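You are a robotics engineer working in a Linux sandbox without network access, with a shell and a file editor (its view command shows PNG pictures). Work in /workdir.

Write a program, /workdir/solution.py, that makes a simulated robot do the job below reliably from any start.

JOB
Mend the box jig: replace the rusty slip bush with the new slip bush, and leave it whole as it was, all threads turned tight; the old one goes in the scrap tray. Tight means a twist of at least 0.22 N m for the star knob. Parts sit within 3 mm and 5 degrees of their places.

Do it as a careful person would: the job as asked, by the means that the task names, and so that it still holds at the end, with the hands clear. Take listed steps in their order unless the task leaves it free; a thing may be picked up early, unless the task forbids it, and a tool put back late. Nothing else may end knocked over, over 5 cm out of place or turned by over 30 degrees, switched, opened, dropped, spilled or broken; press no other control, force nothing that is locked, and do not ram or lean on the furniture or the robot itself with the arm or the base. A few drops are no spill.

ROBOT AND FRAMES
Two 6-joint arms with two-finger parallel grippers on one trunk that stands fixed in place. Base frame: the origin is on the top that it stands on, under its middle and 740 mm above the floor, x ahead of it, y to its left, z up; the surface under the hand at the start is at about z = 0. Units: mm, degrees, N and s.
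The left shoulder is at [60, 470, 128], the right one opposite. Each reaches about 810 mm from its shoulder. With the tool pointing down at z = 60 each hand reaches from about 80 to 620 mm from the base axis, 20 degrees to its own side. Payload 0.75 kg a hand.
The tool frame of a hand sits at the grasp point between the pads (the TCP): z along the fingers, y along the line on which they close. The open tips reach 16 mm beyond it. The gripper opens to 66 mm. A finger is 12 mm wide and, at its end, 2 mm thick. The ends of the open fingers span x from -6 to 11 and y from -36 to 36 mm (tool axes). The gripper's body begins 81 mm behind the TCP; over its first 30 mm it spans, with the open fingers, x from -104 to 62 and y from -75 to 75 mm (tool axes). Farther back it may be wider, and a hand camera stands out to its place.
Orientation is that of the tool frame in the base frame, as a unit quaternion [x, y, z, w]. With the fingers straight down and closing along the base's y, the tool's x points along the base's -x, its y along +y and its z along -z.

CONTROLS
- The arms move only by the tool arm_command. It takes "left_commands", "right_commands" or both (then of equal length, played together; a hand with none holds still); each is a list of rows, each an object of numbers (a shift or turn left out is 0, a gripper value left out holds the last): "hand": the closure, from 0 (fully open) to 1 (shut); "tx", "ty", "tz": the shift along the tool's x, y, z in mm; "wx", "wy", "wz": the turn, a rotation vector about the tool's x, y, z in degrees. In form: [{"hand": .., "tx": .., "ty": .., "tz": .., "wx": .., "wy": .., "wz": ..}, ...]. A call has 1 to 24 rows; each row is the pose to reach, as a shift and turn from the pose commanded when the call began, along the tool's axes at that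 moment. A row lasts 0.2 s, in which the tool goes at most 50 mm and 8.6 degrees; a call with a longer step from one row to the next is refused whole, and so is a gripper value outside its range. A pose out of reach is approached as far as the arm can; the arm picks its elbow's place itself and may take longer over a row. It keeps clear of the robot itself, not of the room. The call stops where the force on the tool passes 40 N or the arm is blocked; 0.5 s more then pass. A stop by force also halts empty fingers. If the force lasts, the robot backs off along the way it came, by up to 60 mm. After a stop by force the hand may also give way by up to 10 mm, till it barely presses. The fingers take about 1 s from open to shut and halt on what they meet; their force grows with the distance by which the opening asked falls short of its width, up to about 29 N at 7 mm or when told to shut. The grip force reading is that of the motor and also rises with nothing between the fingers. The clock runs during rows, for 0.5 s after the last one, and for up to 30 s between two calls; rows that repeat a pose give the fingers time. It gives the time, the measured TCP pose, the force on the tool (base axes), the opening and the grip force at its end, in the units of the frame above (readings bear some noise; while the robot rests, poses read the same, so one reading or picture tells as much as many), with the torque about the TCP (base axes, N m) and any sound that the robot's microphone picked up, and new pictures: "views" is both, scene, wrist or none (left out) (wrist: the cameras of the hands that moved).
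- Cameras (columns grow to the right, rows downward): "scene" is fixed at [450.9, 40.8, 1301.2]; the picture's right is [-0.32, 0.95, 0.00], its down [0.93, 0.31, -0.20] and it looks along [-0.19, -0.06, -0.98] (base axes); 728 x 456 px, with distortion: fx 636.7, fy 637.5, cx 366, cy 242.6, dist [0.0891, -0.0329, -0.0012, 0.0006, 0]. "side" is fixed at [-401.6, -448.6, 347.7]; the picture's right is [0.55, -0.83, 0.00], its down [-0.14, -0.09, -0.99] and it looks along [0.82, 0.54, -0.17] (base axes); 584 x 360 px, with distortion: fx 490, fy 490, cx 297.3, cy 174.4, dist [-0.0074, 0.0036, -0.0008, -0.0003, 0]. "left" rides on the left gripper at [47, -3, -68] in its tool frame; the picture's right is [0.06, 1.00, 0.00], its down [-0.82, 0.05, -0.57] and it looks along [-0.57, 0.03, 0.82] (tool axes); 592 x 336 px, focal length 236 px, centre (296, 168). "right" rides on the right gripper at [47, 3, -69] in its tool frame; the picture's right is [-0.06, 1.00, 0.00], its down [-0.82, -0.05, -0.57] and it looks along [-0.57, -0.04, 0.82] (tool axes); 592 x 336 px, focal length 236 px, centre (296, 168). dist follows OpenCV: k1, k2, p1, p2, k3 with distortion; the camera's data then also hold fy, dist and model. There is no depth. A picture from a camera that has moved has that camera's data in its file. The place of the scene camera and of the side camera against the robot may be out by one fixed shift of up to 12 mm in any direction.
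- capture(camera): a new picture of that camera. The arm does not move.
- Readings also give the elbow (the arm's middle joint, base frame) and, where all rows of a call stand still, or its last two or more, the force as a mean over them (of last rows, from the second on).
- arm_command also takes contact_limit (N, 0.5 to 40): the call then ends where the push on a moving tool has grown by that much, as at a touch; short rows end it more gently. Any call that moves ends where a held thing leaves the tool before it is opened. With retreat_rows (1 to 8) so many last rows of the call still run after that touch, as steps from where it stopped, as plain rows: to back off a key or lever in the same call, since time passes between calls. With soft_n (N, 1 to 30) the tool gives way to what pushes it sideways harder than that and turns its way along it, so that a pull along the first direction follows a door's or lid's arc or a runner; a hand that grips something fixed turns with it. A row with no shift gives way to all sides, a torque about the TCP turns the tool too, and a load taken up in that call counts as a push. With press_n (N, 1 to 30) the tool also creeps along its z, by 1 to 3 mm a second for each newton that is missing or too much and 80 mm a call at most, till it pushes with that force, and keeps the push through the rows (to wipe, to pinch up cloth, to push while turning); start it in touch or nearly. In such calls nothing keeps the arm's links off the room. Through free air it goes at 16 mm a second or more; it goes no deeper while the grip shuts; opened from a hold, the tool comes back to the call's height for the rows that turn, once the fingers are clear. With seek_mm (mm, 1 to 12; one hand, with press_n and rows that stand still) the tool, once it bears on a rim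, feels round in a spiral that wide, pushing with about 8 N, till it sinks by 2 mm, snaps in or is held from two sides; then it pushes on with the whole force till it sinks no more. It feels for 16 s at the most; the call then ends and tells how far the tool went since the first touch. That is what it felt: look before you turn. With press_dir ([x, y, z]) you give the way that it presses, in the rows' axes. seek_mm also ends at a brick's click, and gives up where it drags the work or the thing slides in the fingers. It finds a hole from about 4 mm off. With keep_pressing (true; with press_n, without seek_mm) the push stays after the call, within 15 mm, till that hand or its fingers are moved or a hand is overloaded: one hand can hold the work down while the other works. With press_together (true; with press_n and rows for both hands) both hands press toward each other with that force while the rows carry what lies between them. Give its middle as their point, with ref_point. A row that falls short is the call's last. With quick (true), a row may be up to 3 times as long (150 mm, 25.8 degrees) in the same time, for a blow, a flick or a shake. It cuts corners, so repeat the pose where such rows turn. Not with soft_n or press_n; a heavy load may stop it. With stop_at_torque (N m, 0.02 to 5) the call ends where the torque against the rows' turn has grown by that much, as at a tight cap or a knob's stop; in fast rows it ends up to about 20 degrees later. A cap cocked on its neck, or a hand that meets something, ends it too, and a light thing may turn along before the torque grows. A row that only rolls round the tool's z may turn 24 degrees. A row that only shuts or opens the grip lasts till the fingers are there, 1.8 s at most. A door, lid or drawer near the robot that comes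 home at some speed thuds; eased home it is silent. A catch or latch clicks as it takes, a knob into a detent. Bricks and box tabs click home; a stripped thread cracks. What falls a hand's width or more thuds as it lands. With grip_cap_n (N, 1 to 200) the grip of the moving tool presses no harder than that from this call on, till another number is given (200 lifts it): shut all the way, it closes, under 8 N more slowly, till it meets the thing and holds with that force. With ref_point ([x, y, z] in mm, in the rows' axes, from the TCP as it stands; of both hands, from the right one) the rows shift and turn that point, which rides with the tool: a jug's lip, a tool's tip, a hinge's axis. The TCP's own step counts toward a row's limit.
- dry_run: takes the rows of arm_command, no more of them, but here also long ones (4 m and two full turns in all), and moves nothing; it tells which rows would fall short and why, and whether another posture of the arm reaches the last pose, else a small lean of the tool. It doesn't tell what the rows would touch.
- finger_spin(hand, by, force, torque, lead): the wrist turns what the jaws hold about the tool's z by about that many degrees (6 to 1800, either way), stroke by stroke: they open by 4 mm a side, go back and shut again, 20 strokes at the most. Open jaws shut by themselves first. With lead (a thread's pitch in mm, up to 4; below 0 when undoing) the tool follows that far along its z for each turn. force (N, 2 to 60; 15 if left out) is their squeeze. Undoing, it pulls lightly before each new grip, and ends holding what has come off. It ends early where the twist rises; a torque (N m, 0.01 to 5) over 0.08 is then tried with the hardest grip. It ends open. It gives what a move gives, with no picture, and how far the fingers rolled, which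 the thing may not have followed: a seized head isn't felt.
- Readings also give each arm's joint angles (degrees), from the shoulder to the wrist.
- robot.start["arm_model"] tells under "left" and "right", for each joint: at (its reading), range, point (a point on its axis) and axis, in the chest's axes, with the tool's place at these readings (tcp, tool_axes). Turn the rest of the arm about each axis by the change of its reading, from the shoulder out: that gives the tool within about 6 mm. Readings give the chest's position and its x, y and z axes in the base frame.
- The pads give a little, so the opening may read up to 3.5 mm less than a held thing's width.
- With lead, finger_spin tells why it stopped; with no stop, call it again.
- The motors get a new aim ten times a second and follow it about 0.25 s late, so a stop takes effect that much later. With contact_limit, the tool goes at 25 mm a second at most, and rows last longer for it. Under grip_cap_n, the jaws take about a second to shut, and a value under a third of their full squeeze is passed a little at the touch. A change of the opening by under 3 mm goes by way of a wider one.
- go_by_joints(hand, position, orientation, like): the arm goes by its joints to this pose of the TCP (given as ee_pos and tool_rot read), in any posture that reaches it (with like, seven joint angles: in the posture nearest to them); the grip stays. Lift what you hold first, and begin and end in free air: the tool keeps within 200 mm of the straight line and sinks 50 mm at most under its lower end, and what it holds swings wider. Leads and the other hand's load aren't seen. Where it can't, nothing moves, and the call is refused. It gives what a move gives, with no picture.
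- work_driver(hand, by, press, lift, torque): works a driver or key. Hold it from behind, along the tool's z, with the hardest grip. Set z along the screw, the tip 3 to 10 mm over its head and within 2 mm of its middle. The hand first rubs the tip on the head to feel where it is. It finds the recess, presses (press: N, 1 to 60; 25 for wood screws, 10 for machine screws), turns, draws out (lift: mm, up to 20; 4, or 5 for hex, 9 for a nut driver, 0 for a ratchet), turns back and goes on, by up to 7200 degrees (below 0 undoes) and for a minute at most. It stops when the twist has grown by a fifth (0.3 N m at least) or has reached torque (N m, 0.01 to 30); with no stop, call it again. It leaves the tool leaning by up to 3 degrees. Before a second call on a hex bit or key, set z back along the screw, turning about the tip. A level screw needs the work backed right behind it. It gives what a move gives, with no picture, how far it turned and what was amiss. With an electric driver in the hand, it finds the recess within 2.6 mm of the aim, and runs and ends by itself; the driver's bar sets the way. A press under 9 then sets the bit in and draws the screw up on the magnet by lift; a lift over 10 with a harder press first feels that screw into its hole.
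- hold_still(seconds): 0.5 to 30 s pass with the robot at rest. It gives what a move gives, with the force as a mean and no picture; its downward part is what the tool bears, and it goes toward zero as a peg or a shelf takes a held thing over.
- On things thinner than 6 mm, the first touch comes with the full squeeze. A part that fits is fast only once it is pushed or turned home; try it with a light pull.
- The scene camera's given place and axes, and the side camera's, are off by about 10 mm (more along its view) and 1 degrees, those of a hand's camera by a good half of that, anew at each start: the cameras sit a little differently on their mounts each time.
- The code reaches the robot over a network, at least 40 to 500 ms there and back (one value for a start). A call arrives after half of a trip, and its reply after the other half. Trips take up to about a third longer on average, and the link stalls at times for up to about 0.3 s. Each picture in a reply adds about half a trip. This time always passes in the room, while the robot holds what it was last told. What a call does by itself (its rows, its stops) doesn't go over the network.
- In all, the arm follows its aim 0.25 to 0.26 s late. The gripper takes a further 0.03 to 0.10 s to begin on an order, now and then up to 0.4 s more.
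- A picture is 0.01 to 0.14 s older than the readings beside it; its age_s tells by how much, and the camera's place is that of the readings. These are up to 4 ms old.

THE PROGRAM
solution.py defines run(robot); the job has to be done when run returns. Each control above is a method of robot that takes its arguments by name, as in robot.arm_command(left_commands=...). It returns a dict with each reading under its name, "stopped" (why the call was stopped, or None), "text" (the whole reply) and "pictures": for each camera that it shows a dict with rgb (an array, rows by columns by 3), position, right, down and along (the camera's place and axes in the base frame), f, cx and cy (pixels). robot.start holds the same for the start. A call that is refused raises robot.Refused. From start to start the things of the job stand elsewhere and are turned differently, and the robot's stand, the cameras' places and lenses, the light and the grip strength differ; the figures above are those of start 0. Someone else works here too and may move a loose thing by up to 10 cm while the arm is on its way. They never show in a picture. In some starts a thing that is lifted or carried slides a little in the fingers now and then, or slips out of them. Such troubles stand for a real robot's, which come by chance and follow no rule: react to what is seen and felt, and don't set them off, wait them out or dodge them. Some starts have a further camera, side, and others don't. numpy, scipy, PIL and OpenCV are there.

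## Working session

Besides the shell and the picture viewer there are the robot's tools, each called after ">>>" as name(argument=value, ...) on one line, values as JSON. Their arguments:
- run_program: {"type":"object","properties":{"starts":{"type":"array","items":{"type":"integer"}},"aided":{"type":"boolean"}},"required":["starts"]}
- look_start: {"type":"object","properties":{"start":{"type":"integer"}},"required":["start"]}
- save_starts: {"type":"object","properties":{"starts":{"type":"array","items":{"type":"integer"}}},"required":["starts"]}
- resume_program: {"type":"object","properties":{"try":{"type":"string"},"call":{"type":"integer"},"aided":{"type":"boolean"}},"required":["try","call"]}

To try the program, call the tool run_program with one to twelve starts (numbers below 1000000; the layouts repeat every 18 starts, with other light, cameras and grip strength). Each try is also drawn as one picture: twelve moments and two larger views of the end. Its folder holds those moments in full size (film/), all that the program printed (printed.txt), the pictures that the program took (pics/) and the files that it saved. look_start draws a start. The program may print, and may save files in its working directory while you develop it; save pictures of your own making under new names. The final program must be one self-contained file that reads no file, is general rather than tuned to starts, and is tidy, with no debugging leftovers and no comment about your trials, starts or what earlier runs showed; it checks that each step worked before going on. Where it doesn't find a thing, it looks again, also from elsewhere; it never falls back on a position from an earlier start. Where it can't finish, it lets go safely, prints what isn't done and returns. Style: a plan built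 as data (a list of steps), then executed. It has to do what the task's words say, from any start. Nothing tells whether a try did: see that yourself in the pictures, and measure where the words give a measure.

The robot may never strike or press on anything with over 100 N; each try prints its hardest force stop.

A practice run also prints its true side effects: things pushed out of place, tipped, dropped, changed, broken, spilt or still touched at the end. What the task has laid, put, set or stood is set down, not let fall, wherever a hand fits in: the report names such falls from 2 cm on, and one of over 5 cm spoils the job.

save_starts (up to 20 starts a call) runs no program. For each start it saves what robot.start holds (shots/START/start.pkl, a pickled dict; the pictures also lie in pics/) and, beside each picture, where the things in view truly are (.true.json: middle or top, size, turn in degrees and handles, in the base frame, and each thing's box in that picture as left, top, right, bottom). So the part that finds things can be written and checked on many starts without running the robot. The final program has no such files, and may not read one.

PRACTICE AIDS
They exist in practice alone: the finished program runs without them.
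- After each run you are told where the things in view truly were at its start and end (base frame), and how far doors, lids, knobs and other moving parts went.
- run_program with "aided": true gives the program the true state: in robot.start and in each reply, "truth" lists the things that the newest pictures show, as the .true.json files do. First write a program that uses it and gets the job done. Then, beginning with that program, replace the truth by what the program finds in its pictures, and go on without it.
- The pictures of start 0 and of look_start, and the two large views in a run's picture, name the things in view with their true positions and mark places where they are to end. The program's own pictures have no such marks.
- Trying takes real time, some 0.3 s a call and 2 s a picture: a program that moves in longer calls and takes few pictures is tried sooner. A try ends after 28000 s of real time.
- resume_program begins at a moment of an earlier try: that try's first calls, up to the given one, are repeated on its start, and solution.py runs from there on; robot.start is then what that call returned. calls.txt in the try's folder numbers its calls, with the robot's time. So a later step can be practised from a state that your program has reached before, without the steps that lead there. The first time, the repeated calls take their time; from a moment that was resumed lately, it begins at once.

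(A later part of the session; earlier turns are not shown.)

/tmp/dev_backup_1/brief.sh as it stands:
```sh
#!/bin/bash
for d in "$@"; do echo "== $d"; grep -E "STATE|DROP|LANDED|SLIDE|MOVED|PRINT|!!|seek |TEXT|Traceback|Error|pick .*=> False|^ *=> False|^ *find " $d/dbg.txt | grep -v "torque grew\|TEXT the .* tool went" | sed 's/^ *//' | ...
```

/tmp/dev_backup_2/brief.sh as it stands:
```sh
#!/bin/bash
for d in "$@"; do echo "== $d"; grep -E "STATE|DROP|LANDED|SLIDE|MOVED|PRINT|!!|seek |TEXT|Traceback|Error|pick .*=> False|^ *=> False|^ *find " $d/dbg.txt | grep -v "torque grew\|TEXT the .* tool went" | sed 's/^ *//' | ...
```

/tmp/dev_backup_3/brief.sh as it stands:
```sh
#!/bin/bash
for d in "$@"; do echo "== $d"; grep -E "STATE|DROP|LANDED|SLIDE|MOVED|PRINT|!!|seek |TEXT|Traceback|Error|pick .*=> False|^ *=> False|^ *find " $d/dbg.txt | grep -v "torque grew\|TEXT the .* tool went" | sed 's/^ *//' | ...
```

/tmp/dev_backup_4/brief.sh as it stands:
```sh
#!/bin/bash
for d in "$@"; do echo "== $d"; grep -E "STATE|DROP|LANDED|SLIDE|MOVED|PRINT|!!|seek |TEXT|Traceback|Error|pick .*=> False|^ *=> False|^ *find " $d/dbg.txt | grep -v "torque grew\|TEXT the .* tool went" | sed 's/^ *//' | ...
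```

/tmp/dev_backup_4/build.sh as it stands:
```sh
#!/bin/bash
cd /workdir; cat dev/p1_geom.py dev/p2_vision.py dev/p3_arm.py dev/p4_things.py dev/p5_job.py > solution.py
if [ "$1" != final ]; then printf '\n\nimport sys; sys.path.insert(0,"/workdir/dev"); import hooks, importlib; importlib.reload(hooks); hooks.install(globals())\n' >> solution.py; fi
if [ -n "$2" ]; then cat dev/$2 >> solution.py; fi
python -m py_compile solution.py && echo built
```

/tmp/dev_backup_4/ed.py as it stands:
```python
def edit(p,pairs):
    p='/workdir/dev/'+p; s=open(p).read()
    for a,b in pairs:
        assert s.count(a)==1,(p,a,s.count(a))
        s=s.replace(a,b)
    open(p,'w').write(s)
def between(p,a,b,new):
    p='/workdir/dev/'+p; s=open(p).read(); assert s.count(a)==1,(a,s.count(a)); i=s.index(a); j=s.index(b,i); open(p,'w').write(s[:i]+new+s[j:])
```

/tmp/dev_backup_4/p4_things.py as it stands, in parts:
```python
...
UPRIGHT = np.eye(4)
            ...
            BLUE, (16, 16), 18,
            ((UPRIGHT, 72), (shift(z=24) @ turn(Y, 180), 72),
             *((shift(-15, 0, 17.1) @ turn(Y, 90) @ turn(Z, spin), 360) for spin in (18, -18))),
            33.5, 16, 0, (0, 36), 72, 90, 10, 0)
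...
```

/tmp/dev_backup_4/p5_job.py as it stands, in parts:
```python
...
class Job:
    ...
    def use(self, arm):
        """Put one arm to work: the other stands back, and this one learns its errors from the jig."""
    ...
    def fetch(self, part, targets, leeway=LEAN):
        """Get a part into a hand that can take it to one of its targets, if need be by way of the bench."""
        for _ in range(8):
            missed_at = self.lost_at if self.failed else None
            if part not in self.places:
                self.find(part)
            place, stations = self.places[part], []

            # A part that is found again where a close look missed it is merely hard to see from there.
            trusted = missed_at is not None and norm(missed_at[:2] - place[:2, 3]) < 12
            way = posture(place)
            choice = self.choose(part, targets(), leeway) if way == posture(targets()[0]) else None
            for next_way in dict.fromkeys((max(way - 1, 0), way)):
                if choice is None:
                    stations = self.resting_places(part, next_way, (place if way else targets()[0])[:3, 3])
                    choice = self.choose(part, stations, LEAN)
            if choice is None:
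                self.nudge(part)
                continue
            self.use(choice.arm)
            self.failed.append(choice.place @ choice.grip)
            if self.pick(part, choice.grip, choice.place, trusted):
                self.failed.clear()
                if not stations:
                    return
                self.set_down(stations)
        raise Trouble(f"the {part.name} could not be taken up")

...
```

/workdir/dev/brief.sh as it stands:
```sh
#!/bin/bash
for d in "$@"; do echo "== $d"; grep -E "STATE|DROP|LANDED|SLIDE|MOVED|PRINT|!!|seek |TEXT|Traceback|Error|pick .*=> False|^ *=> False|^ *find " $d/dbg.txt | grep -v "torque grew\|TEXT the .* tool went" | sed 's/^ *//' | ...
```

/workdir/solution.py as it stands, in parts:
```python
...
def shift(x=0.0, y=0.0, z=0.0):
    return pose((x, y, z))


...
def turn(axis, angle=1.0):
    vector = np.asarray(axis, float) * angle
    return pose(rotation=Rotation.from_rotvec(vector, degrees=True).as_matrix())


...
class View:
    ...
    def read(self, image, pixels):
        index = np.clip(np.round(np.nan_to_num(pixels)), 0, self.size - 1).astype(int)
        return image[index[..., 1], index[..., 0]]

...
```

>>> run_program(starts=[198,199,200,201,202,203,204,205,206,207,208,209], aided=true)

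```text
start 198: the program ran to its end; ended at 481 s after 237 calls; force stops 0; side effects: none; picture: runs/027_start198/film.png
truly, at the start (base frame, mm): slip bush middle [322.0, -48.0, 62.0], turned -90.0 degrees; slip bush middle [322.0, -88.0, 62.0], turned -90.0 degrees; new slip bush middle [251.0, -80.0, 18.0], turned -9.0 degrees; slip bush middle [322.0, -192.0, 62.0], turned -90.0 degrees; keeper bar middle [322.0, -120.0, 85.0], turned -90.0 degrees; star knob middle [322.0, -120.0, 102.0], turned -90.0 degrees; rusty slip bush middle [322.0, -152.0, 62.0], turned -90.0 degrees; scrap tray top [292.0, 150.0, 4.0], turned -90.0 degrees; leaflet middle [515.0, -175.0, 133.0], turned -104.0 degrees; scrap tray middle [292.0, 150.0, 18.0], turned -90.0 degrees
truly, at the end (base frame, mm): slip bush middle [322.0, -48.0, 62.0], turned -90.0 degrees; slip bush middle [322.0, -88.0, 62.0], turned -90.0 degrees; new slip bush middle [322.0, -152.0, 62.0], turned -41.0 degrees; slip bush middle [322.0, -192.0, 62.0], turned -90.0 degrees; keeper bar middle [322.0, -121.0, 85.0], turned -90.0 degrees; star knob middle [322.0, -120.0, 102.0], turned 178.0 degrees; rusty slip bush middle [292.0, 154.0, 22.0], turned -149.0 degrees; scrap tray top [293.0, 151.0, 4.0], turned -90.0 degrees; dust cap middle [304.0, 535.0, 9.0], turned 0.0 degrees; dust cap middle [366.0, 535.0, 9.0], turned 0.0 degrees; dust cap middle [242.0, 535.0, 9.0], turned 0.0 degrees; dust cap middle [428.0, 535.0, 9.0], turned 0.0 degrees; cream clamp block middle [257.0, 644.0, 8.0], turned -90.0 degrees; cream clamp block middle [423.0, 644.0, 8.0], turned -90.0 degrees; brown clamp block middle [257.0, 698.0, 12.0], turned -90.0 degrees; brown clamp block middle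 [423.0, 698.0, 12.0], turned -90.0 degrees
The jig is mended.

start 199: the program ran to its end; ended at 561 s after 260 calls; force stops 0; side effects: none; picture: runs/027_start199/film.png
truly, at the start (base frame, mm): slip bush middle [222.0, 102.0, 62.0], turned -90.0 degrees; slip bush middle [222.0, 62.0, 62.0], turned -90.0 degrees; new slip bush middle [148.0, -261.0, 18.0], turned 105.0 degrees; slip bush middle [222.0, -42.0, 62.0], turned -90.0 degrees; keeper bar middle [222.0, 30.0, 85.0], turned -90.0 degrees; star knob middle [222.0, 30.0, 102.0], turned -90.0 degrees; rusty slip bush middle [222.0, -2.0, 62.0], turned -90.0 degrees; scrap tray top [192.0, 300.0, 4.0], turned -90.0 degrees; leaflet middle [450.0, -80.0, 133.0], turned -98.0 degrees; scrap tray middle [192.0, 300.0, 18.0], turned -90.0 degrees
truly, at the end (base frame, mm): slip bush middle [222.0, 102.0, 62.0], turned -90.0 degrees; slip bush middle [222.0, 62.0, 62.0], turned -90.0 degrees; new slip bush middle [222.0, -2.0, 62.0], turned 99.0 degrees; slip bush middle [222.0, -42.0, 62.0], turned -90.0 degrees; keeper bar middle [222.0, 31.0, 85.0], turned -90.0 degrees; star knob middle [222.0, 30.0, 102.0], turned 104.0 degrees; rusty slip bush middle [193.0, 298.0, 22.0], turned -74.0 degrees; scrap tray top [192.0, 300.0, 4.0], turned -90.0 degrees; dust cap middle [328.0, 685.0, 9.0], turned 0.0 degrees; dust cap middle [266.0, 685.0, 9.0], turned 0.0 degrees; scrap tray middle [192.0, 300.0, 18.0], turned -90.0 degrees; dust cap middle [204.0, 685.0, 9.0], turned 0.0 degrees; dust cap middle [142.0, 685.0, 9.0], turned 0.0 degrees; cream clamp block middle [323.0, 794.0, 8.0], turned -90.0 degrees; cream clamp block middle [157.0, 794.0, 8.0], turned -90.0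 degrees
The jig is mended.

start 200: the program ran to its end; ended at 472 s after 237 calls; force stops 0; side effects: none; picture: runs/027_start200/film.png
truly, at the start (base frame, mm): slip bush middle [222.0, 2.0, 62.0], turned -90.0 degrees; slip bush middle [222.0, -38.0, 62.0], turned -90.0 degrees; new slip bush middle [215.0, -360.0, 18.0], turned 78.0 degrees; slip bush middle [222.0, -142.0, 62.0], turned -90.0 degrees; keeper bar middle [222.0, -70.0, 85.0], turned -90.0 degrees; star knob middle [222.0, -70.0, 102.0], turned -90.0 degrees; rusty slip bush middle [222.0, -102.0, 62.0], turned -90.0 degrees; scrap tray top [192.0, 200.0, 4.0], turned -90.0 degrees; leaflet middle [433.0, -165.0, 133.0], turned -75.0 degrees; scrap tray middle [192.0, 200.0, 18.0], turned -90.0 degrees
truly, at the end (base frame, mm): slip bush middle [222.0, 2.0, 62.0], turned -90.0 degrees; slip bush middle [222.0, -38.0, 62.0], turned -90.0 degrees; new slip bush middle [222.0, -102.0, 62.0], turned 60.0 degrees; slip bush middle [222.0, -142.0, 62.0], turned -90.0 degrees; keeper bar middle [221.0, -71.0, 85.0], turned -90.0 degrees; star knob middle [222.0, -70.0, 102.0], turned 175.0 degrees; rusty slip bush middle [190.0, 233.0, 22.0], turned -104.0 degrees; scrap tray top [192.0, 200.0, 4.0], turned -90.0 degrees; dust cap middle [266.0, 585.0, 9.0], turned 0.0 degrees; dust cap middle [204.0, 585.0, 9.0], turned 0.0 degrees; dust cap middle [142.0, 585.0, 9.0], turned 0.0 degrees; cream clamp block middle [157.0, 694.0, 8.0], turned -90.0 degrees; brown clamp block middle [157.0, 748.0, 12.0], turned -90.0 degrees; leaflet middle [433.0, -165.0, 133.0], turned -75.0 degrees; scrap tray middle [192.0, 200.0, 18.0], turned -90.0 degrees; black clamp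 block middle [157.0, 802.0, 9.0], turned -90.0 degrees
The jig is mended.

start 201: the program ran to its end; ended at 620 s after 261 calls; force stops 0; side effects: none; picture: runs/027_start201/film.png
truly, at the start (base frame, mm): slip bush middle [322.0, -48.0, 62.0], turned -90.0 degrees; slip bush middle [322.0, -88.0, 62.0], turned -90.0 degrees; new slip bush middle [303.0, -440.0, 12.0], turned 1.0 degrees; slip bush middle [322.0, -192.0, 62.0], turned -90.0 degrees; keeper bar middle [322.0, -120.0, 85.0], turned -90.0 degrees; star knob middle [322.0, -120.0, 102.0], turned -90.0 degrees; rusty slip bush middle [322.0, -152.0, 62.0], turned -90.0 degrees; scrap tray top [292.0, 150.0, 4.0], turned -90.0 degrees; dust cap middle [366.0, 535.0, 9.0], turned 0.0 degrees; dust cap middle [428.0, 535.0, 9.0], turned 0.0 degrees; dust cap middle [304.0, 535.0, 9.0], turned 0.0 degrees; dust cap middle [242.0, 535.0, 9.0], turned 0.0 degrees; cream clamp block middle [423.0, 644.0, 8.0], turned -90.0 degrees; cream clamp block middle [257.0, 644.0, 8.0], turned -90.0 degrees; brown clamp block middle [423.0, 698.0, 12.0], turned -90.0 degrees; leaflet middle [514.0, -20.0, 133.0], turned -84.0 degrees
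truly, at the end (base frame, mm): slip bush middle [322.0, -48.0, 62.0], turned -90.0 degrees; slip bush middle [322.0, -88.0, 62.0], turned -90.0 degrees; new slip bush middle [322.0, -152.0, 62.0], turned 7.0 degrees; slip bush middle [322.0, -192.0, 62.0], turned -90.0 degrees; keeper bar middle [322.0, -121.0, 85.0], turned -90.0 degrees; star knob middle [322.0, -120.0, 102.0], turned 175.0 degrees; rusty slip bush middle [292.0, 147.0, 22.0], turned -102.0 degrees; scrap tray top [292.0, 150.0, 4.0], turned -90.0 degrees; dust cap middle [304.0, 535.0, 9.0], turned 0.0 degrees; dust cap middle [366.0, 535.0, 9.0], turned 0.0 degrees; dust cap middle [242.0, 535.0, 9.0], turned 0.0 degrees; dust cap middle [428.0, 535.0, 9.0], turned 0.0 degrees; cream clamp block middle [257.0, 644.0, 8.0], turned -90.0 degrees; cream clamp block middle [423.0, 644.0, 8.0], turned -90.0 degrees; brown clamp block middle [257.0, 698.0, 12.0], turned -90.0 degrees; brown clamp block middle [423.0, 698.0, 12.0], turned -90.0 degrees
The jig is mended.

start 202: the program ran to its end; ended at 518 s after 248 calls; force stops 0; side effects: none; picture: runs/027_start202/film.png
truly, at the start (base frame, mm): slip bush middle [322.0, 52.0, 62.0], turned -90.0 degrees; slip bush middle [322.0, 12.0, 62.0], turned -90.0 degrees; new slip bush middle [212.0, -228.0, 18.0], turned 19.0 degrees; slip bush middle [322.0, -92.0, 62.0], turned -90.0 degrees; keeper bar middle [322.0, -20.0, 85.0], turned -90.0 degrees; star knob middle [322.0, -20.0, 102.0], turned -90.0 degrees; rusty slip bush middle [322.0, -52.0, 62.0], turned -90.0 degrees; scrap tray top [292.0, 250.0, 4.0], turned -90.0 degrees; leaflet middle [535.0, 26.0, 133.0], turned -75.0 degrees; scrap tray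 middle [292.0, 250.0, 18.0], turned -90.0 degrees
truly, at the end (base frame, mm): slip bush middle [322.0, 52.0, 62.0], turned -90.0 degrees; slip bush middle [322.0, 12.0, 62.0], turned -90.0 degrees; new slip bush middle [322.0, -52.0, 62.0], turned 23.0 degrees; slip bush middle [322.0, -92.0, 62.0], turned -90.0 degrees; keeper bar middle [323.0, -20.0, 85.0], turned -90.0 degrees; star knob middle [322.0, -20.0, 102.0], turned -28.0 degrees; rusty slip bush middle [294.0, 246.0, 22.0], turned -61.0 degrees; scrap tray top [293.0, 249.0, 4.0], turned -90.0 degrees; dust cap middle [366.0, 635.0, 9.0], turned 0.0 degrees; dust cap middle [428.0, 635.0, 9.0], turned 0.0 degrees; scrap tray middle [293.0, 249.0, 18.0], turned -90.0 degrees
The jig is mended.

start 203: the program ran to its end; ended at 590 s after 254 calls; force stops 0; side effects: none; picture: runs/027_start203/film.png
truly, at the start (base frame, mm): slip bush middle [272.0, 2.0, 62.0], turned -90.0 degrees; slip bush middle [272.0, -38.0, 62.0], turned -90.0 degrees; new slip bush middle [285.0, -215.0, 18.0], turned 98.0 degrees; slip bush middle [272.0, -142.0, 62.0], turned -90.0 degrees; keeper bar middle [272.0, -70.0, 85.0], turned -90.0 degrees; star knob middle [272.0, -70.0, 102.0], turned -90.0 degrees; rusty slip bush middle [272.0, -102.0, 62.0], turned -90.0 degrees; scrap tray top [242.0, 200.0, 4.0], turned -90.0 degrees; leaflet middle [526.0, -80.0, 133.0], turned -91.0 degrees; scrap tray middle [242.0, 200.0, 18.0], turned -90.0 degrees
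truly, at the end (base frame, mm): slip bush middle [272.0, 2.0, 62.0], turned -90.0 degrees; slip bush middle [272.0, -38.0, 62.0], turned -90.0 degrees; new slip bush middle [272.0, -102.0, 62.0], turned 65.0 degrees; slip bush middle [272.0, -142.0, 62.0], turned -90.0 degrees; keeper bar middle [271.0, -71.0, 85.0], turned -90.0 degrees; star knob middle [272.0, -70.0, 102.0], turned 104.0 degrees; rusty slip bush middle [243.0, 174.0, 22.0], turned -135.0 degrees; scrap tray top [242.0, 200.0, 4.0], turned -90.0 degrees; dust cap middle [316.0, 585.0, 9.0], turned 0.0 degrees; dust cap middle [378.0, 585.0, 9.0], turned 0.0 degrees; dust cap middle [192.0, 585.0, 9.0], turned 0.0 degrees; cream clamp block middle [373.0, 694.0, 8.0], turned -90.0 degrees; cream clamp block middle [207.0, 694.0, 8.0], turned -90.0 degrees; brown clamp block middle [373.0, 748.0, 12.0], turned -90.0 degrees; scrap tray middle [242.0, 200.0, 18.0], turned -90.0 degrees; brown clamp block middle [207.0, 748.0, 12.0], turned -90.0 degrees
The jig is mended.

start 204: the program ran to its end; ended at 529 s after 268 calls; force stops 0; side effects: none; picture: runs/027_start204/film.png
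truly, at the start (base frame, mm): slip bush middle [322.0, 102.0, 62.0], turned -90.0 degrees; slip bush middle [322.0, 62.0, 62.0], turned -90.0 degrees; new slip bush middle [278.0, -141.0, 18.0], turned -56.0 degrees; slip bush middle [322.0, -42.0, 62.0], turned -90.0 degrees; keeper bar middle [322.0, 30.0, 85.0], turned -90.0 degrees; star knob middle [322.0, 30.0, 102.0], turned -90.0 degrees; rusty slip bush middle [322.0, -2.0, 62.0], turned -90.0 degrees; scrap tray top [292.0, 300.0, 4.0], turned -90.0 degrees; scrap tray middle [292.0, 300.0, 18.0], turned -90.0 degrees; leaflet middle [569.0, 12.0, 133.0], turned -92.0 degrees
truly, at the end (base frame, mm): slip bush middle [322.0, 102.0, 62.0], turned -90.0 degrees; slip bush middle [322.0, 62.0, 62.0], turned -90.0 degrees; new slip bush middle [322.0, -2.0, 62.0], turned 136.0 degrees; slip bush middle [322.0, -42.0, 62.0], turned -90.0 degrees; keeper bar middle [321.0, 30.0, 85.0], turned -90.0 degrees; star knob middle [322.0, 30.0, 102.0], turned 107.0 degrees; rusty slip bush middle [295.0, 296.0, 22.0], turned -57.0 degrees; scrap tray top [292.0, 300.0, 4.0], turned -90.0 degrees; scrap tray middle [292.0, 300.0, 18.0], turned -90.0 degrees; dust cap middle [304.0, 685.0, 9.0], turned 0.0 degrees; dust cap middle [366.0, 685.0, 9.0], turned 0.0 degrees; dust cap middle [428.0, 685.0, 9.0], turned 0.0 degrees; cream clamp block middle [257.0, 794.0, 8.0], turned -90.0 degrees; cream clamp block middle [423.0, 794.0, 8.0], turned -90.0 degrees
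The jig is mended.

start 205: the program ran to its end; ended at 720 s after 294 calls; force stops 0; side effects: none; picture: runs/027_start205/film.png
truly, at the start (base frame, mm): slip bush middle [222.0, 2.0, 62.0], turned -90.0 degrees; slip bush middle [222.0, -38.0, 62.0], turned -90.0 degrees; new slip bush middle [153.0, -177.0, 18.0], turned -126.0 degrees; slip bush middle [222.0, -142.0, 62.0], turned -90.0 degrees; keeper bar middle [222.0, -70.0, 85.0], turned -90.0 degrees; star knob middle [222.0, -70.0, 102.0], turned -90.0 degrees; rusty slip bush middle [222.0, -102.0, 62.0], turned -90.0 degrees; scrap tray top [192.0, 200.0, 4.0], turned -90.0 degrees; leaflet middle [440.0, -29.0, 133.0], turned -106.0 degrees; scrap tray middle [192.0, 200.0, 18.0], turned -90.0 degrees
truly, at the end (base frame, mm): slip bush middle [222.0, 2.0, 62.0], turned -90.0 degrees; slip bush middle [222.0, -38.0, 62.0], turned -90.0 degrees; new slip bush middle [222.0, -102.0, 62.0], turned -89.0 degrees; slip bush middle [222.0, -142.0, 62.0], turned -90.0 degrees; keeper bar middle [222.0, -70.0, 85.0], turned -90.0 degrees; star knob middle [222.0, -70.0, 102.0], turned -52.0 degrees; rusty slip bush middle [194.0, 202.0, 22.0], turned -130.0 degrees; scrap tray top [192.0, 200.0, 4.0], turned -90.0 degrees; dust cap middle [328.0, 585.0, 9.0], turned 0.0 degrees; dust cap middle [266.0, 585.0, 9.0], turned 0.0 degrees; dust cap middle [204.0, 585.0, 9.0], turned 0.0 degrees; cream clamp block middle [323.0, 694.0, 8.0], turned -90.0 degrees; dust cap middle [142.0, 585.0, 9.0], turned 0.0 degrees; brown clamp block middle [323.0, 748.0, 12.0], turned -90.0 degrees; cream clamp block middle [157.0, 694.0, 8.0], turned -90.0 degrees; black clamp block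 middle [323.0, 802.0, 9.0], turned -90.0 degrees
Trying to set the keeper bar aside: the keeper bar has slipped out of the fingers.
Trying to fit the new bush: the new slip bush has slipped out of the fingers.
Trying to fit the new bush: the new slip bush has slipped out of the fingers.
The jig is mended.

start 206: the program ran to its end; ended at 479 s after 245 calls; force stops 0; side effects: none; picture: runs/027_start206/film.png
truly, at the start (base frame, mm): slip bush middle [222.0, 52.0, 62.0], turned -90.0 degrees; slip bush middle [222.0, 12.0, 62.0], turned -90.0 degrees; new slip bush middle [151.0, -139.0, 18.0], turned -33.0 degrees; slip bush middle [222.0, -92.0, 62.0], turned -90.0 degrees; keeper bar middle [222.0, -20.0, 85.0], turned -90.0 degrees; star knob middle [222.0, -20.0, 102.0], turned -90.0 degrees; rusty slip bush middle [222.0, -52.0, 62.0], turned -90.0 degrees; scrap tray top [192.0, 250.0, 4.0], turned -90.0 degrees; leaflet middle [424.0, 15.0, 133.0], turned -92.0 degrees; scrap tray middle [192.0, 250.0, 18.0], turned -90.0 degrees
truly, at the end (base frame, mm): slip bush middle [222.0, 52.0, 62.0], turned -90.0 degrees; slip bush middle [222.0, 12.0, 62.0], turned -90.0 degrees; new slip bush middle [222.0, -52.0, 62.0], turned -5.0 degrees; slip bush middle [222.0, -92.0, 62.0], turned -90.0 degrees; keeper bar middle [222.0, -21.0, 85.0], turned -90.0 degrees; star knob middle [222.0, -20.0, 102.0], turned 175.0 degrees; rusty slip bush middle [192.0, 248.0, 22.0], turned -75.0 degrees; scrap tray top [192.0, 250.0, 4.0], turned -90.0 degrees; dust cap middle [328.0, 635.0, 9.0], turned 0.0 degrees; dust cap middle [266.0, 635.0, 9.0], turned 0.0 degrees; dust cap middle [204.0, 635.0, 9.0], turned 0.0 degrees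; dust cap middle [142.0, 635.0, 9.0], turned 0.0 degrees; cream clamp block middle [323.0, 744.0, 8.0], turned -90.0 degrees; scrap tray middle [192.0, 250.0, 18.0], turned -90.0 degrees; cream clamp block middle [157.0, 744.0, 8.0], turned -90.0 degrees; brown clamp block middle [323.0, 798.0, 12.0], turned -90.0 degrees
The jig is mended.

start 207: the program ran to its end; ended at 733 s after 301 calls; force stops 0; side effects: none; picture: runs/027_start207/film.png
truly, at the start (base frame, mm): slip bush middle [172.0, 52.0, 62.0], turned -90.0 degrees; slip bush middle [172.0, 12.0, 62.0], turned -90.0 degrees; new slip bush middle [123.0, -164.0, 18.0], turned -71.0 degrees; slip bush middle [172.0, -92.0, 62.0], turned -90.0 degrees; keeper bar middle [172.0, -20.0, 85.0], turned -90.0 degrees; star knob middle [172.0, -20.0, 102.0], turned -90.0 degrees; rusty slip bush middle [172.0, -52.0, 62.0], turned -90.0 degrees; scrap tray top [142.0, 250.0, 4.0], turned -90.0 degrees; leaflet middle [388.0, -158.0, 133.0], turned -79.0 degrees; scrap tray middle [142.0, 250.0, 18.0], turned -90.0 degrees
truly, at the end (base frame, mm): slip bush middle [172.0, 52.0, 62.0], turned -90.0 degrees; slip bush middle [172.0, 12.0, 62.0], turned -90.0 degrees; new slip bush middle [172.0, -52.0, 62.0], turned -80.0 degrees; slip bush middle [172.0, -92.0, 62.0], turned -90.0 degrees; keeper bar middle [172.0, -21.0, 85.0], turned -90.0 degrees; star knob middle [172.0, -20.0, 102.0], turned -41.0 degrees; rusty slip bush middle [141.0, 249.0, 22.0], turned -75.0 degrees; scrap tray top [142.0, 250.0, 4.0], turned -90.0 degrees; dust cap middle [278.0, 635.0, 9.0], turned 0.0 degrees; dust cap middle [216.0, 635.0, 9.0], turned 0.0 degrees; dust cap middle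 [154.0, 635.0, 9.0], turned 0.0 degrees; cream clamp block middle [273.0, 744.0, 8.0], turned -90.0 degrees; scrap tray middle [142.0, 250.0, 18.0], turned -90.0 degrees; brown clamp block middle [273.0, 798.0, 12.0], turned -90.0 degrees; leaflet middle [388.0, -158.0, 133.0], turned -79.0 degrees; cream clamp block middle [107.0, 744.0, 8.0], turned -90.0 degrees
Trying to put the keeper bar back: the keeper bar has slipped out of the fingers.
Trying to start the star knob on its thread: the star knob has not caught its thread.
The jig is mended.

start 208: the program ran to its end; ended at 528 s after 263 calls; force stops 0; side effects: none; picture: runs/027_start208/film.png
truly, at the start (base frame, mm): slip bush middle [322.0, 52.0, 62.0], turned -90.0 degrees; slip bush middle [322.0, 12.0, 62.0], turned -90.0 degrees; new slip bush middle [156.0, -207.0, 18.0], turned 101.0 degrees; slip bush middle [322.0, -92.0, 62.0], turned -90.0 degrees; keeper bar middle [322.0, -20.0, 85.0], turned -90.0 degrees; star knob middle [322.0, -20.0, 102.0], turned -90.0 degrees; rusty slip bush middle [322.0, -52.0, 62.0], turned -90.0 degrees; scrap tray top [292.0, 250.0, 4.0], turned -90.0 degrees; scrap tray middle [292.0, 250.0, 18.0], turned -90.0 degrees; leaflet middle [570.0, -104.0, 133.0], turned -97.0 degrees
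truly, at the end (base frame, mm): slip bush middle [322.0, 52.0, 62.0], turned -90.0 degrees; slip bush middle [322.0, 12.0, 62.0], turned -90.0 degrees; new slip bush middle [322.0, -52.0, 62.0], turned 82.0 degrees; slip bush middle [322.0, -92.0, 62.0], turned -90.0 degrees; keeper bar middle [323.0, -20.0, 85.0], turned -90.0 degrees; star knob middle [322.0, -20.0, 102.0], turned 38.0 degrees; rusty slip bush middle [295.0, 247.0, 22.0], turned -59.0 degrees; scrap tray top [292.0, 250.0, 4.0], turned -90.0 degrees; dust cap middle [304.0, 635.0, 9.0], turned 0.0 degrees; dust cap middle [366.0, 635.0, 9.0], turned 0.0 degrees; dust cap middle [242.0, 635.0, 9.0], turned 0.0 degrees; dust cap middle [428.0, 635.0, 9.0], turned 0.0 degrees; scrap tray middle [292.0, 250.0, 18.0], turned -90.0 degrees; cream clamp block middle [257.0, 744.0, 8.0], turned -90.0 degrees; cream clamp block middle [423.0, 744.0, 8.0], turned -90.0 degrees; brown clamp block middle [257.0, 798.0, 12.0], turned -90.0 degrees
Trying to put the rusty bush in the scrap tray: a place is out of the left hand's reach.
The jig is mended.

start 209: the program ran to its end; ended at 530 s after 238 calls; force stops 0; side effects: none; picture: runs/027_start209/film.png
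truly, at the start (base frame, mm): slip bush middle [322.0, 2.0, 62.0], turned -90.0 degrees; slip bush middle [322.0, -38.0, 62.0], turned -90.0 degrees; new slip bush middle [169.0, -103.0, 18.0], turned -125.0 degrees; slip bush middle [322.0, -142.0, 62.0], turned -90.0 degrees; keeper bar middle [322.0, -70.0, 85.0], turned -90.0 degrees; star knob middle [322.0, -70.0, 102.0], turned -90.0 degrees; rusty slip bush middle [322.0, -102.0, 62.0], turned -90.0 degrees; scrap tray top [292.0, 200.0, 4.0], turned -90.0 degrees; leaflet middle [533.0, -85.0, 133.0], turned -83.0 degrees; scrap tray middle [292.0, 200.0, 18.0], turned -90.0 degrees
truly, at the end (base frame, mm): slip bush middle [322.0, 2.0, 62.0], turned -90.0 degrees; slip bush middle [322.0, -38.0, 62.0], turned -90.0 degrees; new slip bush middle [322.0, -102.0, 62.0], turned -147.0 degrees; slip bush middle [322.0, -142.0, 62.0], turned -90.0 degrees; keeper bar middle [321.0, -70.0, 85.0], turned -90.0 degrees; star knob middle [322.0, -70.0, 102.0], turned 32.0 degrees; rusty slip bush middle [293.0, 204.0, 22.0], turned -133.0 degrees; scrap tray top [292.0, 200.0, 4.0], turned -90.0 degrees; dust cap middle [366.0, 585.0, 9.0], turned 0.0 degrees; dust cap middle [242.0, 585.0, 9.0], turned 0.0 degrees; dust cap middle [428.0, 585.0, 9.0], turned 0.0 degrees; cream clamp block middle [423.0, 694.0, 8.0], turned -90.0 degrees; scrap tray middle [292.0, 200.0, 18.0], turned -90.0 degrees
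The jig is mended.
```

```bash
cd /workdir; dev/brief.sh runs/027_start205 runs/027_start207 | grep -v "^STATE\|^!!\|^find" | cut -c1-150; grep -B14 -m1 "!! " runs/027_start208/dbg.txt | sed -E 's/^ *//; s/ +/ /g' | cut -c1-170
```

```text
== runs/027_start205
MOVED star knob [  0.   0. 110.] -> [  0.   0. 115.] tilt 1 call 68
TEXT stopped in row 8 (right hand): the force on the tool changed by as much as was asked; the commanded pose now lies on the row's line, as far along
PRINT Trying to set the keeper bar aside: the keeper bar has slipped out of the fingers.
PRINT Trying to fit the new bush: the new slip bush has slipped out of the fingers.
TEXT stopped in row 10 (right hand): the held thing left the tool; the commanded pose is now the measured one
PRINT Trying to fit the new bush: the new slip bush has slipped out of the fingers.
=> False [ -0. -32.  44.  -0.   0.] TRUE ([-72.0, -30.0, 18.0], -147.0, 0)
MOVED new slip bush [-72. -30.  18.] -> [-109.   23.   18.] tilt 0 call 177
=> False
PRINT The jig is mended.
== runs/027_start207
MOVED star knob [  0.   0. 110.] -> [  1.   0. 118.] tilt 0 call 71
MOVED star knob [-113. -158.   12.] -> [-119. -159.   14.] tilt 31 call 161
TEXT stopped in row 10 (right hand): the held thing left the tool; the commanded pose is now the measured one
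PRINT Trying to put the keeper bar back: the keeper bar has slipped out of the fingers.
=> False [-122.7 -162.2    2.1  143.     0.1] TRUE ([-119.0, -159.0, 14.0], 74.0, 31)
seek 7  => #208 r v[   0.9    4.5  122.1 -143.7    0.7] op 37.4 F[-0.5, 6.8, 12.8] Tz -0.01
PRINT Trying to start the star knob on its thread: the star knob has not caught its thread.
SLIDE? star knob [-2.51 -0.82 10.83] -> [-1.75  0.35  6.35] tilt 27 -> 17
PRINT The jig is mended.
find_mount => True
travel v[-42. 44.9 230. -0.7 0. ] 
move v[-42. 44.9 230. -0.7 0. ] pace=35 => #108 l v[-43.9 45.7 228.6 -0.7 0.4] op 66.0 F[-3.6, 6.1, -3.2] Tz -0.01
pic 20 #109
learn [-5.03 21.42 1.39 -1.22 2.38 -2.07] (0.92, 579) sd [0. 0. 0. 0. 0. 0.]
learn [-0. 0. -0.21 0.04 0.03 0. ] (0.92, 579) sd [0. 0. 0. 0. 0. 0.]
pick rusty slip bush v[-315.2 3.2 40.5 -0.7 0. ] [ 0. -32. 44. 60. 0.] False 
set_fingers 39 => #110 l v[-48.5 66.7 230. -2.9 2.8] op 38.9 F[-1.2, 3.1, -0.9] Tz -0.03
travel v[ -7.6 -10.5 114.5 60. 0. ] 
move v[-42.9 -7.2 159.5 60. 0. ] v[ -7.6 -10.5 114.5 60. 0. ] pace=35 => #111 l v[ -8.5 -12. 111.9 59.8 0.2] op 38.9 F[-5.4, 8.5, -1.4] Tz 0.01
sight rusty slip bush 
pic 21 #112
learn [ 0.68 1.83 -1.08 0.27 -0.12 0.11] (0.89, 377) sd [0.29 0.29 0.41 0.23 0.31 0.18]
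=> True [ 0.1 -31.8 44.9 0.1 0.3] TRUE ([0.0, -32.0, 62.0], -90.0, 0)
!! move Trouble("a place is out of the left hand's reach")
```

```bash
cd /workdir; awk '/STATE 9/{c++} c==1' runs/027_start207/dbg.txt | grep -vE "^ *(travel|learn|fit look|pic |stand_over|let_go|overview|recover|=> True$)" | sed -E 's/^ *//; s/ +/ /g; s/\[ /[/g' | tail -22 | cut -c1-200
```

```text
roll 281.46 advance=0.98 pace=12.50 stop_at_torque=0.15 => #211 r v[12.1 -0.7 115.8 -65. 0.8] op 37.4 F[6.3, -5.7, 5.3] Tz 0.08
move v[12.1 -0.7 122.8 -65. 0.8] pace=2 free=False => #212 r v[12.6 -0.7 122.6 -65. 0.9] op 37.4 F[-0.3, 1.2, -2.3] Tz 0.0
!! start_knob Trouble('the star knob has not caught its thread')
PRINT Trying to start the star knob on its thread: the star knob has not caught its thread.
move v[12.6 -0.7 142.6 -65. 0.9] pace=5 free=False => #213 r v[12.6 -0.9 142.7 -64.9 1.1] op 37.4 F[-0.6, -0.2, -3.5] Tz -0.01
set_down ([-116.7 -75.5 0. -0.6 0. ],[-129.2 -120.3 0. -0.6 0. ],[-105.6 -159.6 0. -0.6 0. ],[116.4 114. 0. -0.6 0. ]..) 
carry_over ([-116.7 -75.5 0. -0.6 0. ],[-129.2 -120.3 0. -0.6 0. ],[-105.6 -159.6 0. -0.6 0. ],[116.4 114. 0. -0.6 0. ]..) 35 
move v[-44.6 -56.9 142.7 -64.9 1.1] v[-129. -120.4 59.5 -72.5 0.1] pace=25 => #214 r v[-128.6 -120.8 59.3 -72.2 0.3] op 37.4 F[-0.4, 4.5, -0.8] Tz 0.02
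see_grip 
fit see_grip (0.21, 26)
fit see_grip (0.31, 39)
=> held [0.16 -0.15 24.5 -0. 0.07 0.16] at [-128.8 -120.8 34.7 -72.4 0.2] TRUE ([-129.0, -124.0, 48.0], -70.0, 27)
lower [-129.2 -120.3 0. -72.6 0. ] 
move v[-129. -120.4 32.5 -72.5 0.1] pace=10 free=True => #216 r v[-129. -119.3 32.8 -72.5 0.1] op 37.4 F[0.8, 1.2, 1.9] Tz -0.02
SLIDE? star knob [-2.51 -0.82 10.83] -> [-1.75 0.35 6.35] tilt 27 -> 17
move v[-129. -120.4 21.5 -72.5 0.1] pace=2.50 free=False => #217 r v[-129.9 -120.4 21.4 -72.4 0.1] op 34.7 F[0.2, 0.1, 1.1] Tz 0.01
move v[-129. -120.4 17.5 -72.5 0.1] pace=2.50 free=False => #218 r v[-129.5 -120.6 20.8 -72.4 0. ] op 34.3 F[-1.1, -2.6, 10.6] Tz -0.06
set_fingers 48.30 => #220 r v[-129.6 -120.4 20.9 -72.5 0.2] op 48.4 F[-0.2, 0.0, -1.0] Tz 0.02
move v[-129.6 -120.4 65.9 -72.5 0.2] pace=10 => #221 r v[-129.6 -119.8 65.2 -72.6 0.5] op 48.4 F[0.3, 0.0, -2.4] Tz -0.01
sight star knob 
track star knob (0.95,[-130.6 -125.8 0.9 -72.7 0.3])
=> True [-130.6 -125.8 0.9 -72.7 0.3] TRUE ([-130.0, -125.0, 12.0], -73.0, 0)
```

```bash
cd /workdir; awk '/STATE 8/{c++} c==1' runs/027_start207/dbg.txt | grep -vE "^ *(learn|fit look|pic |stand_over|let_go|overview|recover|=> True$)" | sed -E 's/^ *//; s/ +/ /g; s/\[ /[/g' | head -24 | cut -c1-170; echo ....; awk '/STATE 9/{c++} c==1' runs/027_start207/dbg.txt | grep -vE "^ *(travel|learn|fit look|pic |stand_over|let_go|overview|recover|=> True$)" | sed -E 's/^ *//; s/ +/ /g; s/\[ /[/g' | head -48 | cut -c1-170; grep -E "set_down|^ *=> True .*TRUE" runs/027_start207/dbg.txt | sed -n 12,24p | sed -E 's/^ *//; s/ +/ /g; s/\[ /[/g' | cut -c1-120
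```

```text
STATE 8 after call 149 real 400 cpu 34 clock 344.4
fit keeper bar 
fetch keeper bar _ 0 
choose keeper bar ([0. 0. 80. -0. 0.]) 0 => 39.2 right tool v[-162.8 -191.3 18.3 89.2 0.1]
pick keeper bar v[-187.9 -2.7 19. 89.4 0. ] [-162.8 -194.2 -0.7 -0.8 0.1] False 
set_fingers 66.00 => #150 r v[0.2 -28.5 114.9 74.9 0.5] op 65.9 F[0.4, 0.8, -2.4] Tz 0.01
travel v[-162.8 -191.3 83.3 89.2 0.1] 
move v[-105.6 -135.3 103.3 89.2 0.1] v[-162.8 -191.3 83.3 89.2 0.1] pace=35 => #151 r v[-162.8 -191.4 83.9 89.1 0.1] op 65.9 F[0.0, 4.1, -0.1] Tz 0.03
sight keeper bar 
track keeper bar (0.94,[-163.1 -194.2 -0.1 -0.9 0.3])
=> True [-163.1 -194.2 -0.1 -0.9 0.3] TRUE ([-162.0, -195.0, 5.0], -91.0, 0)
set_fingers 38 => #153 r v[-163.2 -191.9 83.7 89.1 0.2] op 37.8 F[-0.8, 3.0, -0.3] Tz 0.0
move v[-163.1 -191.3 42.9 89.1 0.3] pace=12.00 => #154 r v[-163.3 -190.8 44. 89.1 0.4] op 37.8 F[0.4, 0.4, 2.2] Tz -0.03
sight keeper bar 
track keeper bar (0.95,[-163.3 -194.4 0.7 -1. 0.1])
=> True [-163.3 -194.4 0.7 -1. 0.1] TRUE ([-162.0, -195.0, 5.0], -91.0, 0)
move v[-163.3 -191.5 19.7 89. 0.1] pace=12.00 => #156 r v[-162.7 -190.6 19.9 89. 0.4] op 37.8 F[0.1, 0.2, 2.1] Tz -0.01
move v[-163.3 -191.5 19.7 89. 0.1] pace=12.00 => #157 r v[-162.7 -192.2 18.6 89. 0.2] op 37.8 F[-0.4, -0.9, 0.4] Tz 0.01
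set_fingers 0 => #158 r v[-162.8 -192.7 18.6 88.9 0.4] op 21.8 F[1.8, -0.9, 2.2] Tz 0.03
lift_out keeper bar v[-187.5 -3.9 17.8 89.3 0.5] 
move v[-162.8 -192.7 52.6 88.9 0.4] pace=4 free=False contact_limit=30 => #159 r v[-162.8 -193.7 50.5 89.1 0.9] op 21.8 F[-0.5, 1.1, -7.0] Tz -0.01
see_grip 
fit see_grip (0.89, 203)
=> held [1.92 0.04 18.1 -0.77 -0.38 89.99] at [-162.9 -195.9 32.5 -0.9 0.2] TRUE ([-163.0, -196.0, 37.0], -91.0, 0)
....
STATE 9 after call 192 real 504 cpu 45 clock 433.8
start_knob 
fetch star knob _ 0 
choose star knob ([0. 0. 90. -0. 0.]) 0 => 39.9 right tool v[-113.9 -156.7 24.3 71.3 0.1]
pick star knob v[-187.9 -5.7 24. -0.6 0. ] [-113.9 -156.7 0.3 71.3 0.1] False 
set_fingers 66.00 => #193 r v[0.4 4.4 129. 90.1 0.4] op 65.9 F[1.1, 4.2, -0.8] Tz 0.03
move v[-56.7 -100.8 134.3 71.3 0.1] v[-113.9 -156.7 89.3 71.3 0.1] pace=35 => #194 r v[-112.7 -155.9 88.3 71.2 0.2] op 65.9 F[-0.2, 3.6, 0.8] Tz -0.01
sight star knob 
track star knob (0.21,[-122.7 -162.2 2.1 143. 0.1])
search star knob ((0.22,[-122.7 -162.2 1.8 -1. 0.2]))
=> True [-122.7 -162.2 2.1 143. 0.1] TRUE ([-119.0, -159.0, 14.0], 74.0, 31)
set_fingers 49.50 => #196 r v[-114.1 -157.5 88.5 71.2 0.2] op 49.9 F[-0.2, 2.5, -1.8] Tz 0.01
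move v[-122.8 -162.2 50.1 71. 0.1] pace=12.00 => #197 r v[-122.2 -162. 50.5 70.9 0.2] op 49.9 F[0.1, 0.4, 1.9] Tz -0.02
sight star knob 
track star knob (0.12,[-123.2 -163.7 3.7 143.3 0.2])
search star knob ((0.13,[-126.9 -176.7 19.7 161.8 89.9]))
=> False [-122.7 -162.2 2.1 143. 0.1] TRUE ([-119.0, -159.0, 14.0], 74.0, 31)
move v[-122.8 -162.2 26.1 71. 0.1] pace=12.00 => #199 r v[-122.9 -161.8 26.8 70.9 0.1] op 49.9 F[0.3, 0.4, 0.9] Tz -0.01
set_fingers 0 => #200 r v[-122.9 -162. 26.6 71.2 0.1] op 37.4 F[0.3, 0.4, 6.6] Tz -0.06
lift_out star knob v[-187.8 -5.5 24.5 -0.5 0.1] 
move v[-122.9 -162. 50.6 71.2 0.1] pace=4 free=False contact_limit=30 => #201 r v[-123.1 -162. 50.2 71.5 0.3] op 37.4 F[0.9, 0.9, -2.9] Tz -0.04
see_grip 
fit see_grip (0.21, 26)
fit see_grip (0.27, 34)
=> held [0.16 -0.15 24.5 -0. 0.07 0.16] at [-122.8 -162.2 25.7 71.3 0.3] TRUE ([-120.0, -159.0, 38.0], 74.0, 31)
put_in star knob 7.50 -144.00 
carry_over ([0. 0. 90. -0. 0.]) 26 -144.00 
move v[-65.9 -106. 130.2 71.5 0.3] v[-0.9 -80.2 140.5 -143.8 0.1] v[-0. -0.2 140.5 -143.8 0.1] pace=25 => #204 r v[-1.9 -0.5 137.6 -143.9 0.6] op 37.4 F[-1.1, -3.6, -1.2]
see_grip 
fit see_grip (0.22, 27)
fit see_grip (0.32, 38)
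=> held [0.16 -0.15 24.5 -0. 0.07 0.16] at [-0.4 -0.3 113.5 -144.2 0.7] TRUE ([-4.0, -1.0, 127.0], -142.0, 30)
move v[-0. -0.2 130.5 -143.8 0.1] pace=4 => #206 r v[0. -0.2 131.3 -143.9 0.1] op 37.4 F[1.0, 5.9, -0.4] Tz 0.0
move v[-0. -0.2 120.5 -143.8 0.1] pace=2 free=False => #207 r v[0.9 0.3 125. -143.9 0.3] op 37.4 F[-0.2, -0.1, 16.1] Tz 0.03
TEXT the right tool went since the first touch: [-0.1, 4.1, -2.9]
seek 7 => #208 r v[0.9 4.5 122.1 -143.7 0.7] op 37.4 F[-0.5, 6.8, 12.8] Tz -0.01
move v[0.9 4.5 119. -143.7 0.7] pace=2 free=False => #210 r v[1. 4.9 122.1 -143.7 0.8] op 37.4 F[0.6, 1.9, 12.6] Tz -0.07
roll 281.46 advance=0.98 pace=12.50 stop_at_torque=0.15 => #211 r v[12.1 -0.7 115.8 -65. 0.8] op 37.4 F[6.3, -5.7, 5.3] Tz 0.08
move v[12.1 -0.7 122.8 -65. 0.8] pace=2 free=False => #212 r v[12.6 -0.7 122.6 -65. 0.9] op 37.4 F[-0.3, 1.2, -2.3] Tz 0.0
!! start_knob Trouble('the star knob has not caught its thread')
PRINT Trying to start the star knob on its thread: the star knob has not caught its thread.
move v[12.6 -0.7 142.6 -65. 0.9] pace=5 free=False => #213 r v[12.6 -0.9 142.7 -64.9 1.1] op 37.4 F[-0.6, -0.2, -3.5] Tz -0.01
set_down ([-116.7 -75.5 0. -0.6 0. ],[-129.2 -120.3 0. -0.6 0. ],[-105.6 -159.6 0. -0.6 0. ],[116.4 114. 0. -0.6 0. ]..) 
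carry_over ([-116.7 -75.5 0. -0.6 0. ],[-129.2 -120.3 0. -0.6 0. ],[-105.6 -159.6 0. -0.6 0. ],[116.4 114. 0. -0.6 0. ]..) 35 
move v[-44.6 -56.9 142.7 -64.9 1.1] v[-129. -120.4 59.5 -72.5 0.1] pace=25 => #214 r v[-128.6 -120.8 59.3 -72.2 0.3] op 37.4 F[-0.4, 4.5, -0.8] Tz 0.02
see_grip 
fit see_grip (0.21, 26)
fit see_grip (0.31, 39)
=> True [-0.1 0.3 78.9 -0.1 0.2] TRUE ([0.0, 0.0, 85.0], -90.0, 0)
set_down ([-163. -195. 0. -0.6 0. ],[85.4 -251.7 0. -0.6 0. ],[61. -293.4 0. -20.6 0. ],[48.4 -341.3 0. -20.6 0. ]..) 
=> True [-162.8 -194.2 -0.7 -0.8 0.1] TRUE ([-162.0, -195.0, 5.0], -91.0, 0)
=> True [-0. -32.3 44.2 0. 0.6] TRUE ([0.0, -32.0, 62.0], -90.0, 0)
=> True [-27.7 270.8 -4.6 -0.1 0.4] TRUE ([-30.0, 270.0, 18.0], -90.0, 0)
set_down ([-27.7 270.8 4. -0.1 0. ],[-27.8 240.8 4. -0.1 0. ],[-27.7 300.8 4. -0.1 0. ],[-42.8 235.9 4. -0.1 0. ]..) 
=> True [-28.7 270.4 3.6 -56.8 0.3] TRUE ([-31.0, 269.0, 22.0], -75.0, 0)
=> True [-27.9 270.6 -4.3 -0. 0.5] TRUE ([-30.0, 270.0, 18.0], -90.0, 0)
=> True [-49.1 -144.8 1.6 -8.3 0.1] TRUE ([-49.0, -144.0, 18.0], -71.0, 0)
=> True [-49. -145.3 2.2 -1.9 0.2] TRUE ([-49.0, -144.0, 18.0], -71.0, 0)
=> True [0.3 -31.5 45.3 74.9 0.5] TRUE ([0.0, -32.0, 62.0], -80.0, 0)
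=> True [-163.1 -194.2 -0.1 -0.9 0.3] TRUE ([-162.0, -195.0, 5.0], -91.0, 0)
=> True [-163.3 -194.4 0.7 -1. 0.1] TRUE ([-162.0, -195.0, 5.0], -91.0, 0)
```

```bash
cd /workdir; for s in 202 205 198; do echo == $s; awk '/STATE 10/{c++} /STATE 11/{c++} c==1' runs/027_start$s/dbg.txt | grep -E "^ *roll|TRUE" | tail -9 | sed -E 's/^ *//; s/ +/ /g; s/\[ /[/g; s/advance=[-0-9.]+//; s/pace=12.50//' | cut -c1-130; done
```

```text
== 202
roll 288.38   stop_at_torque=0.12 => #235 r v[-1.2 0.2 114.5 -39.4 0.3] op 33.3 F[-1.8, -0.8, 1.5] Tz -0.19 STOP stopped in row 22
roll 4  => #237 r v[-1.2 0.2 114.5 -42.2 0.3] op 33.3 F[-1.0, -2.4, -4.2] Tz 0.22
roll 4  => #238 r v[-1.2 0.2 114.4 -46.4 0.3] op 33.3 F[2.8, 4.0, 0.4] Tz 0.2
roll 4  => #239 r v[-1.2 0.3 114.5 -49.8 0.3] op 33.3 F[1.4, 1.8, -2.6] Tz 0.31
roll 4  => #240 r v[-1.1 0.3 114.5 -53.9 0.3] op 33.3 F[-1.2, -3.1, -6.5] Tz 0.34
roll 4  => #241 r v[-1.1 0.4 114.5 -57.7 0.3] op 33.3 F[-1.0, -2.9, -6.6] Tz 0.37
roll 4  => #242 r v[-1. 0.4 114.5 -61.4 0.2] op 33.3 F[-1.9, -4.1, -7.2] Tz 0.39
roll 4  => #243 r v[-1. 0.4 114.5 -65.2 0.3] op 33.3 F[0.4, -0.9, -0.2] Tz 0.53
=> True [-0.6 -0. 89.9 43.9 0.3] TRUE ([0.0, 0.0, 102.0], -28.0, 0)
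== 205
=> True [0.6 0.8 91.2 -36.9 0.6] TRUE ([0.0, 0.0, 103.0], 179.0, 0)
roll 288.67   stop_at_torque=0.12 => #282 r v[-0. 0.2 114.9 5.4 0.3] op 33.2 F[0.3, -0.6, 1.9] Tz -0.12 STOP stopped in row 19 (ri
roll 4  => #284 r v[-0. 0.2 114.8 2.8 0.3] op 33.2 F[0.5, 1.5, 0.7] Tz 0.18
roll 4  => #285 r v[-0. 0.2 114.8 -1.1 0.4] op 33.2 F[1.5, 3.2, 0.4] Tz 0.25
roll 4  => #286 r v[-0. 0.2 114.9 -5.2 0.3] op 33.2 F[1.1, 3.8, -0.2] Tz 0.28
roll 4  => #287 r v[-0. 0.2 114.9 -9. 0.3] op 33.2 F[0.4, 0.3, 0.1] Tz 0.31
roll 4  => #288 r v[-0. 0.2 114.9 -12.9 0.3] op 33.2 F[0.9, 2.3, 0.1] Tz 0.37
roll 4  => #289 r v[-0. 0.2 114.9 -16.8 0.2] op 33.2 F[0.4, -0.6, -0.2] Tz 0.46
=> True [-0.3 0.7 90.2 91.6 0.9] TRUE ([0.0, 0.0, 102.0], -52.0, 0)
== 198
=> True [0.7 1.1 90.6 -14.2 0.5] TRUE ([0.0, 0.0, 102.0], -14.0, 0)
roll 290.51   stop_at_torque=0.12 => #225 r v[-0.7 -0. 113.2 56.8 0.6] op 33.1 F[2.0, 2.2, 3.6] Tz -0.17 STOP stopped in row 14 (r
roll 4  => #227 r v[-0.7 -0. 113.2 53.7 0.7] op 33.1 F[-0.9, -2.6, -9.3] Tz 0.21
roll 4  => #228 r v[-0.8 0.1 113.2 49.8 0.8] op 33.1 F[-0.1, -2.4, -3.8] Tz 0.27
roll 4  => #229 r v[-0.8 0.1 113.2 46.3 0.6] op 33.1 F[0.0, -2.7, -8.0] Tz 0.3
roll 4  => #230 r v[-0.9 0.2 113.2 42.4 0.7] op 33.1 F[-0.6, -2.6, -4.6] Tz 0.34
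roll 4  => #231 r v[-1. 0.2 113.2 38.1 0.8] op 33.1 F[-1.0, -2.1, -8.5] Tz 0.37
roll 4  => #232 r v[-1. 0.3 113.2 34.7 0.7] op 33.1 F[0.2, -2.4, -4.7] Tz 0.41
=> True [0.5 0.5 89. 178.1 0.7] TRUE ([0.0, 0.0, 102.0], 178.0, 0)
```

```bash
cd /workdir/dev; python - <<'E'
from ed import *
edit('p4_things.py',[
('''            ((UPRIGHT, 72), (shift(z=24) @ turn(Y, 180), 72),
''','''            ((UPRIGHT, 72), (shift(z=24) @ turn(Y, 180), 72), (shift(-6.3, 0, 5) @ turn(Y, 31.5), 360),
'''),
])
edit('p5_job.py',[
('''            self.use(choice.arm)
            self.failed.append''','''            if not choice.arm.calibrated:       # its true reach is known only once it has seen the jig
                self.use(choice.arm)
                continue
            self.use(choice.arm)
            self.failed.append'''),
])
E
cd ..; dev/build.sh final; awk 'length>120{print FILENAME":"FNR": "length}' dev/p[1-5]*.py; python -m pyflakes solution.py 2>&1 | head; python - <<'E'
import ast,re
s=open('/workdir/solution.py').read(); t=ast.parse(s)
names=set()
for n in ast.walk(t):
    if isinstance(n,(ast.FunctionDef,ast.ClassDef)): names.add(n.name)
    if isinstance(n,ast.Name) and isinstance(n.ctx,ast.Store): names.add(n.id)
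    if isinstance(n,ast.Attribute) and isinstance(n.ctx,ast.Store): names.add(n.attr)
    if isinstance(n,ast.alias): names.add(n.asname or n.name)
    if isinstance(n,ast.arg): names.add(n.arg)
print([n for n in names if len(re.findall(r'\b'+re.escape(n)+r'\b',s))<2])
E
```

```text
built
dev/p5_job.py:608: 122
dev/p5_job.py:673: 122
python3.13: No module named pyflakes
[]
```

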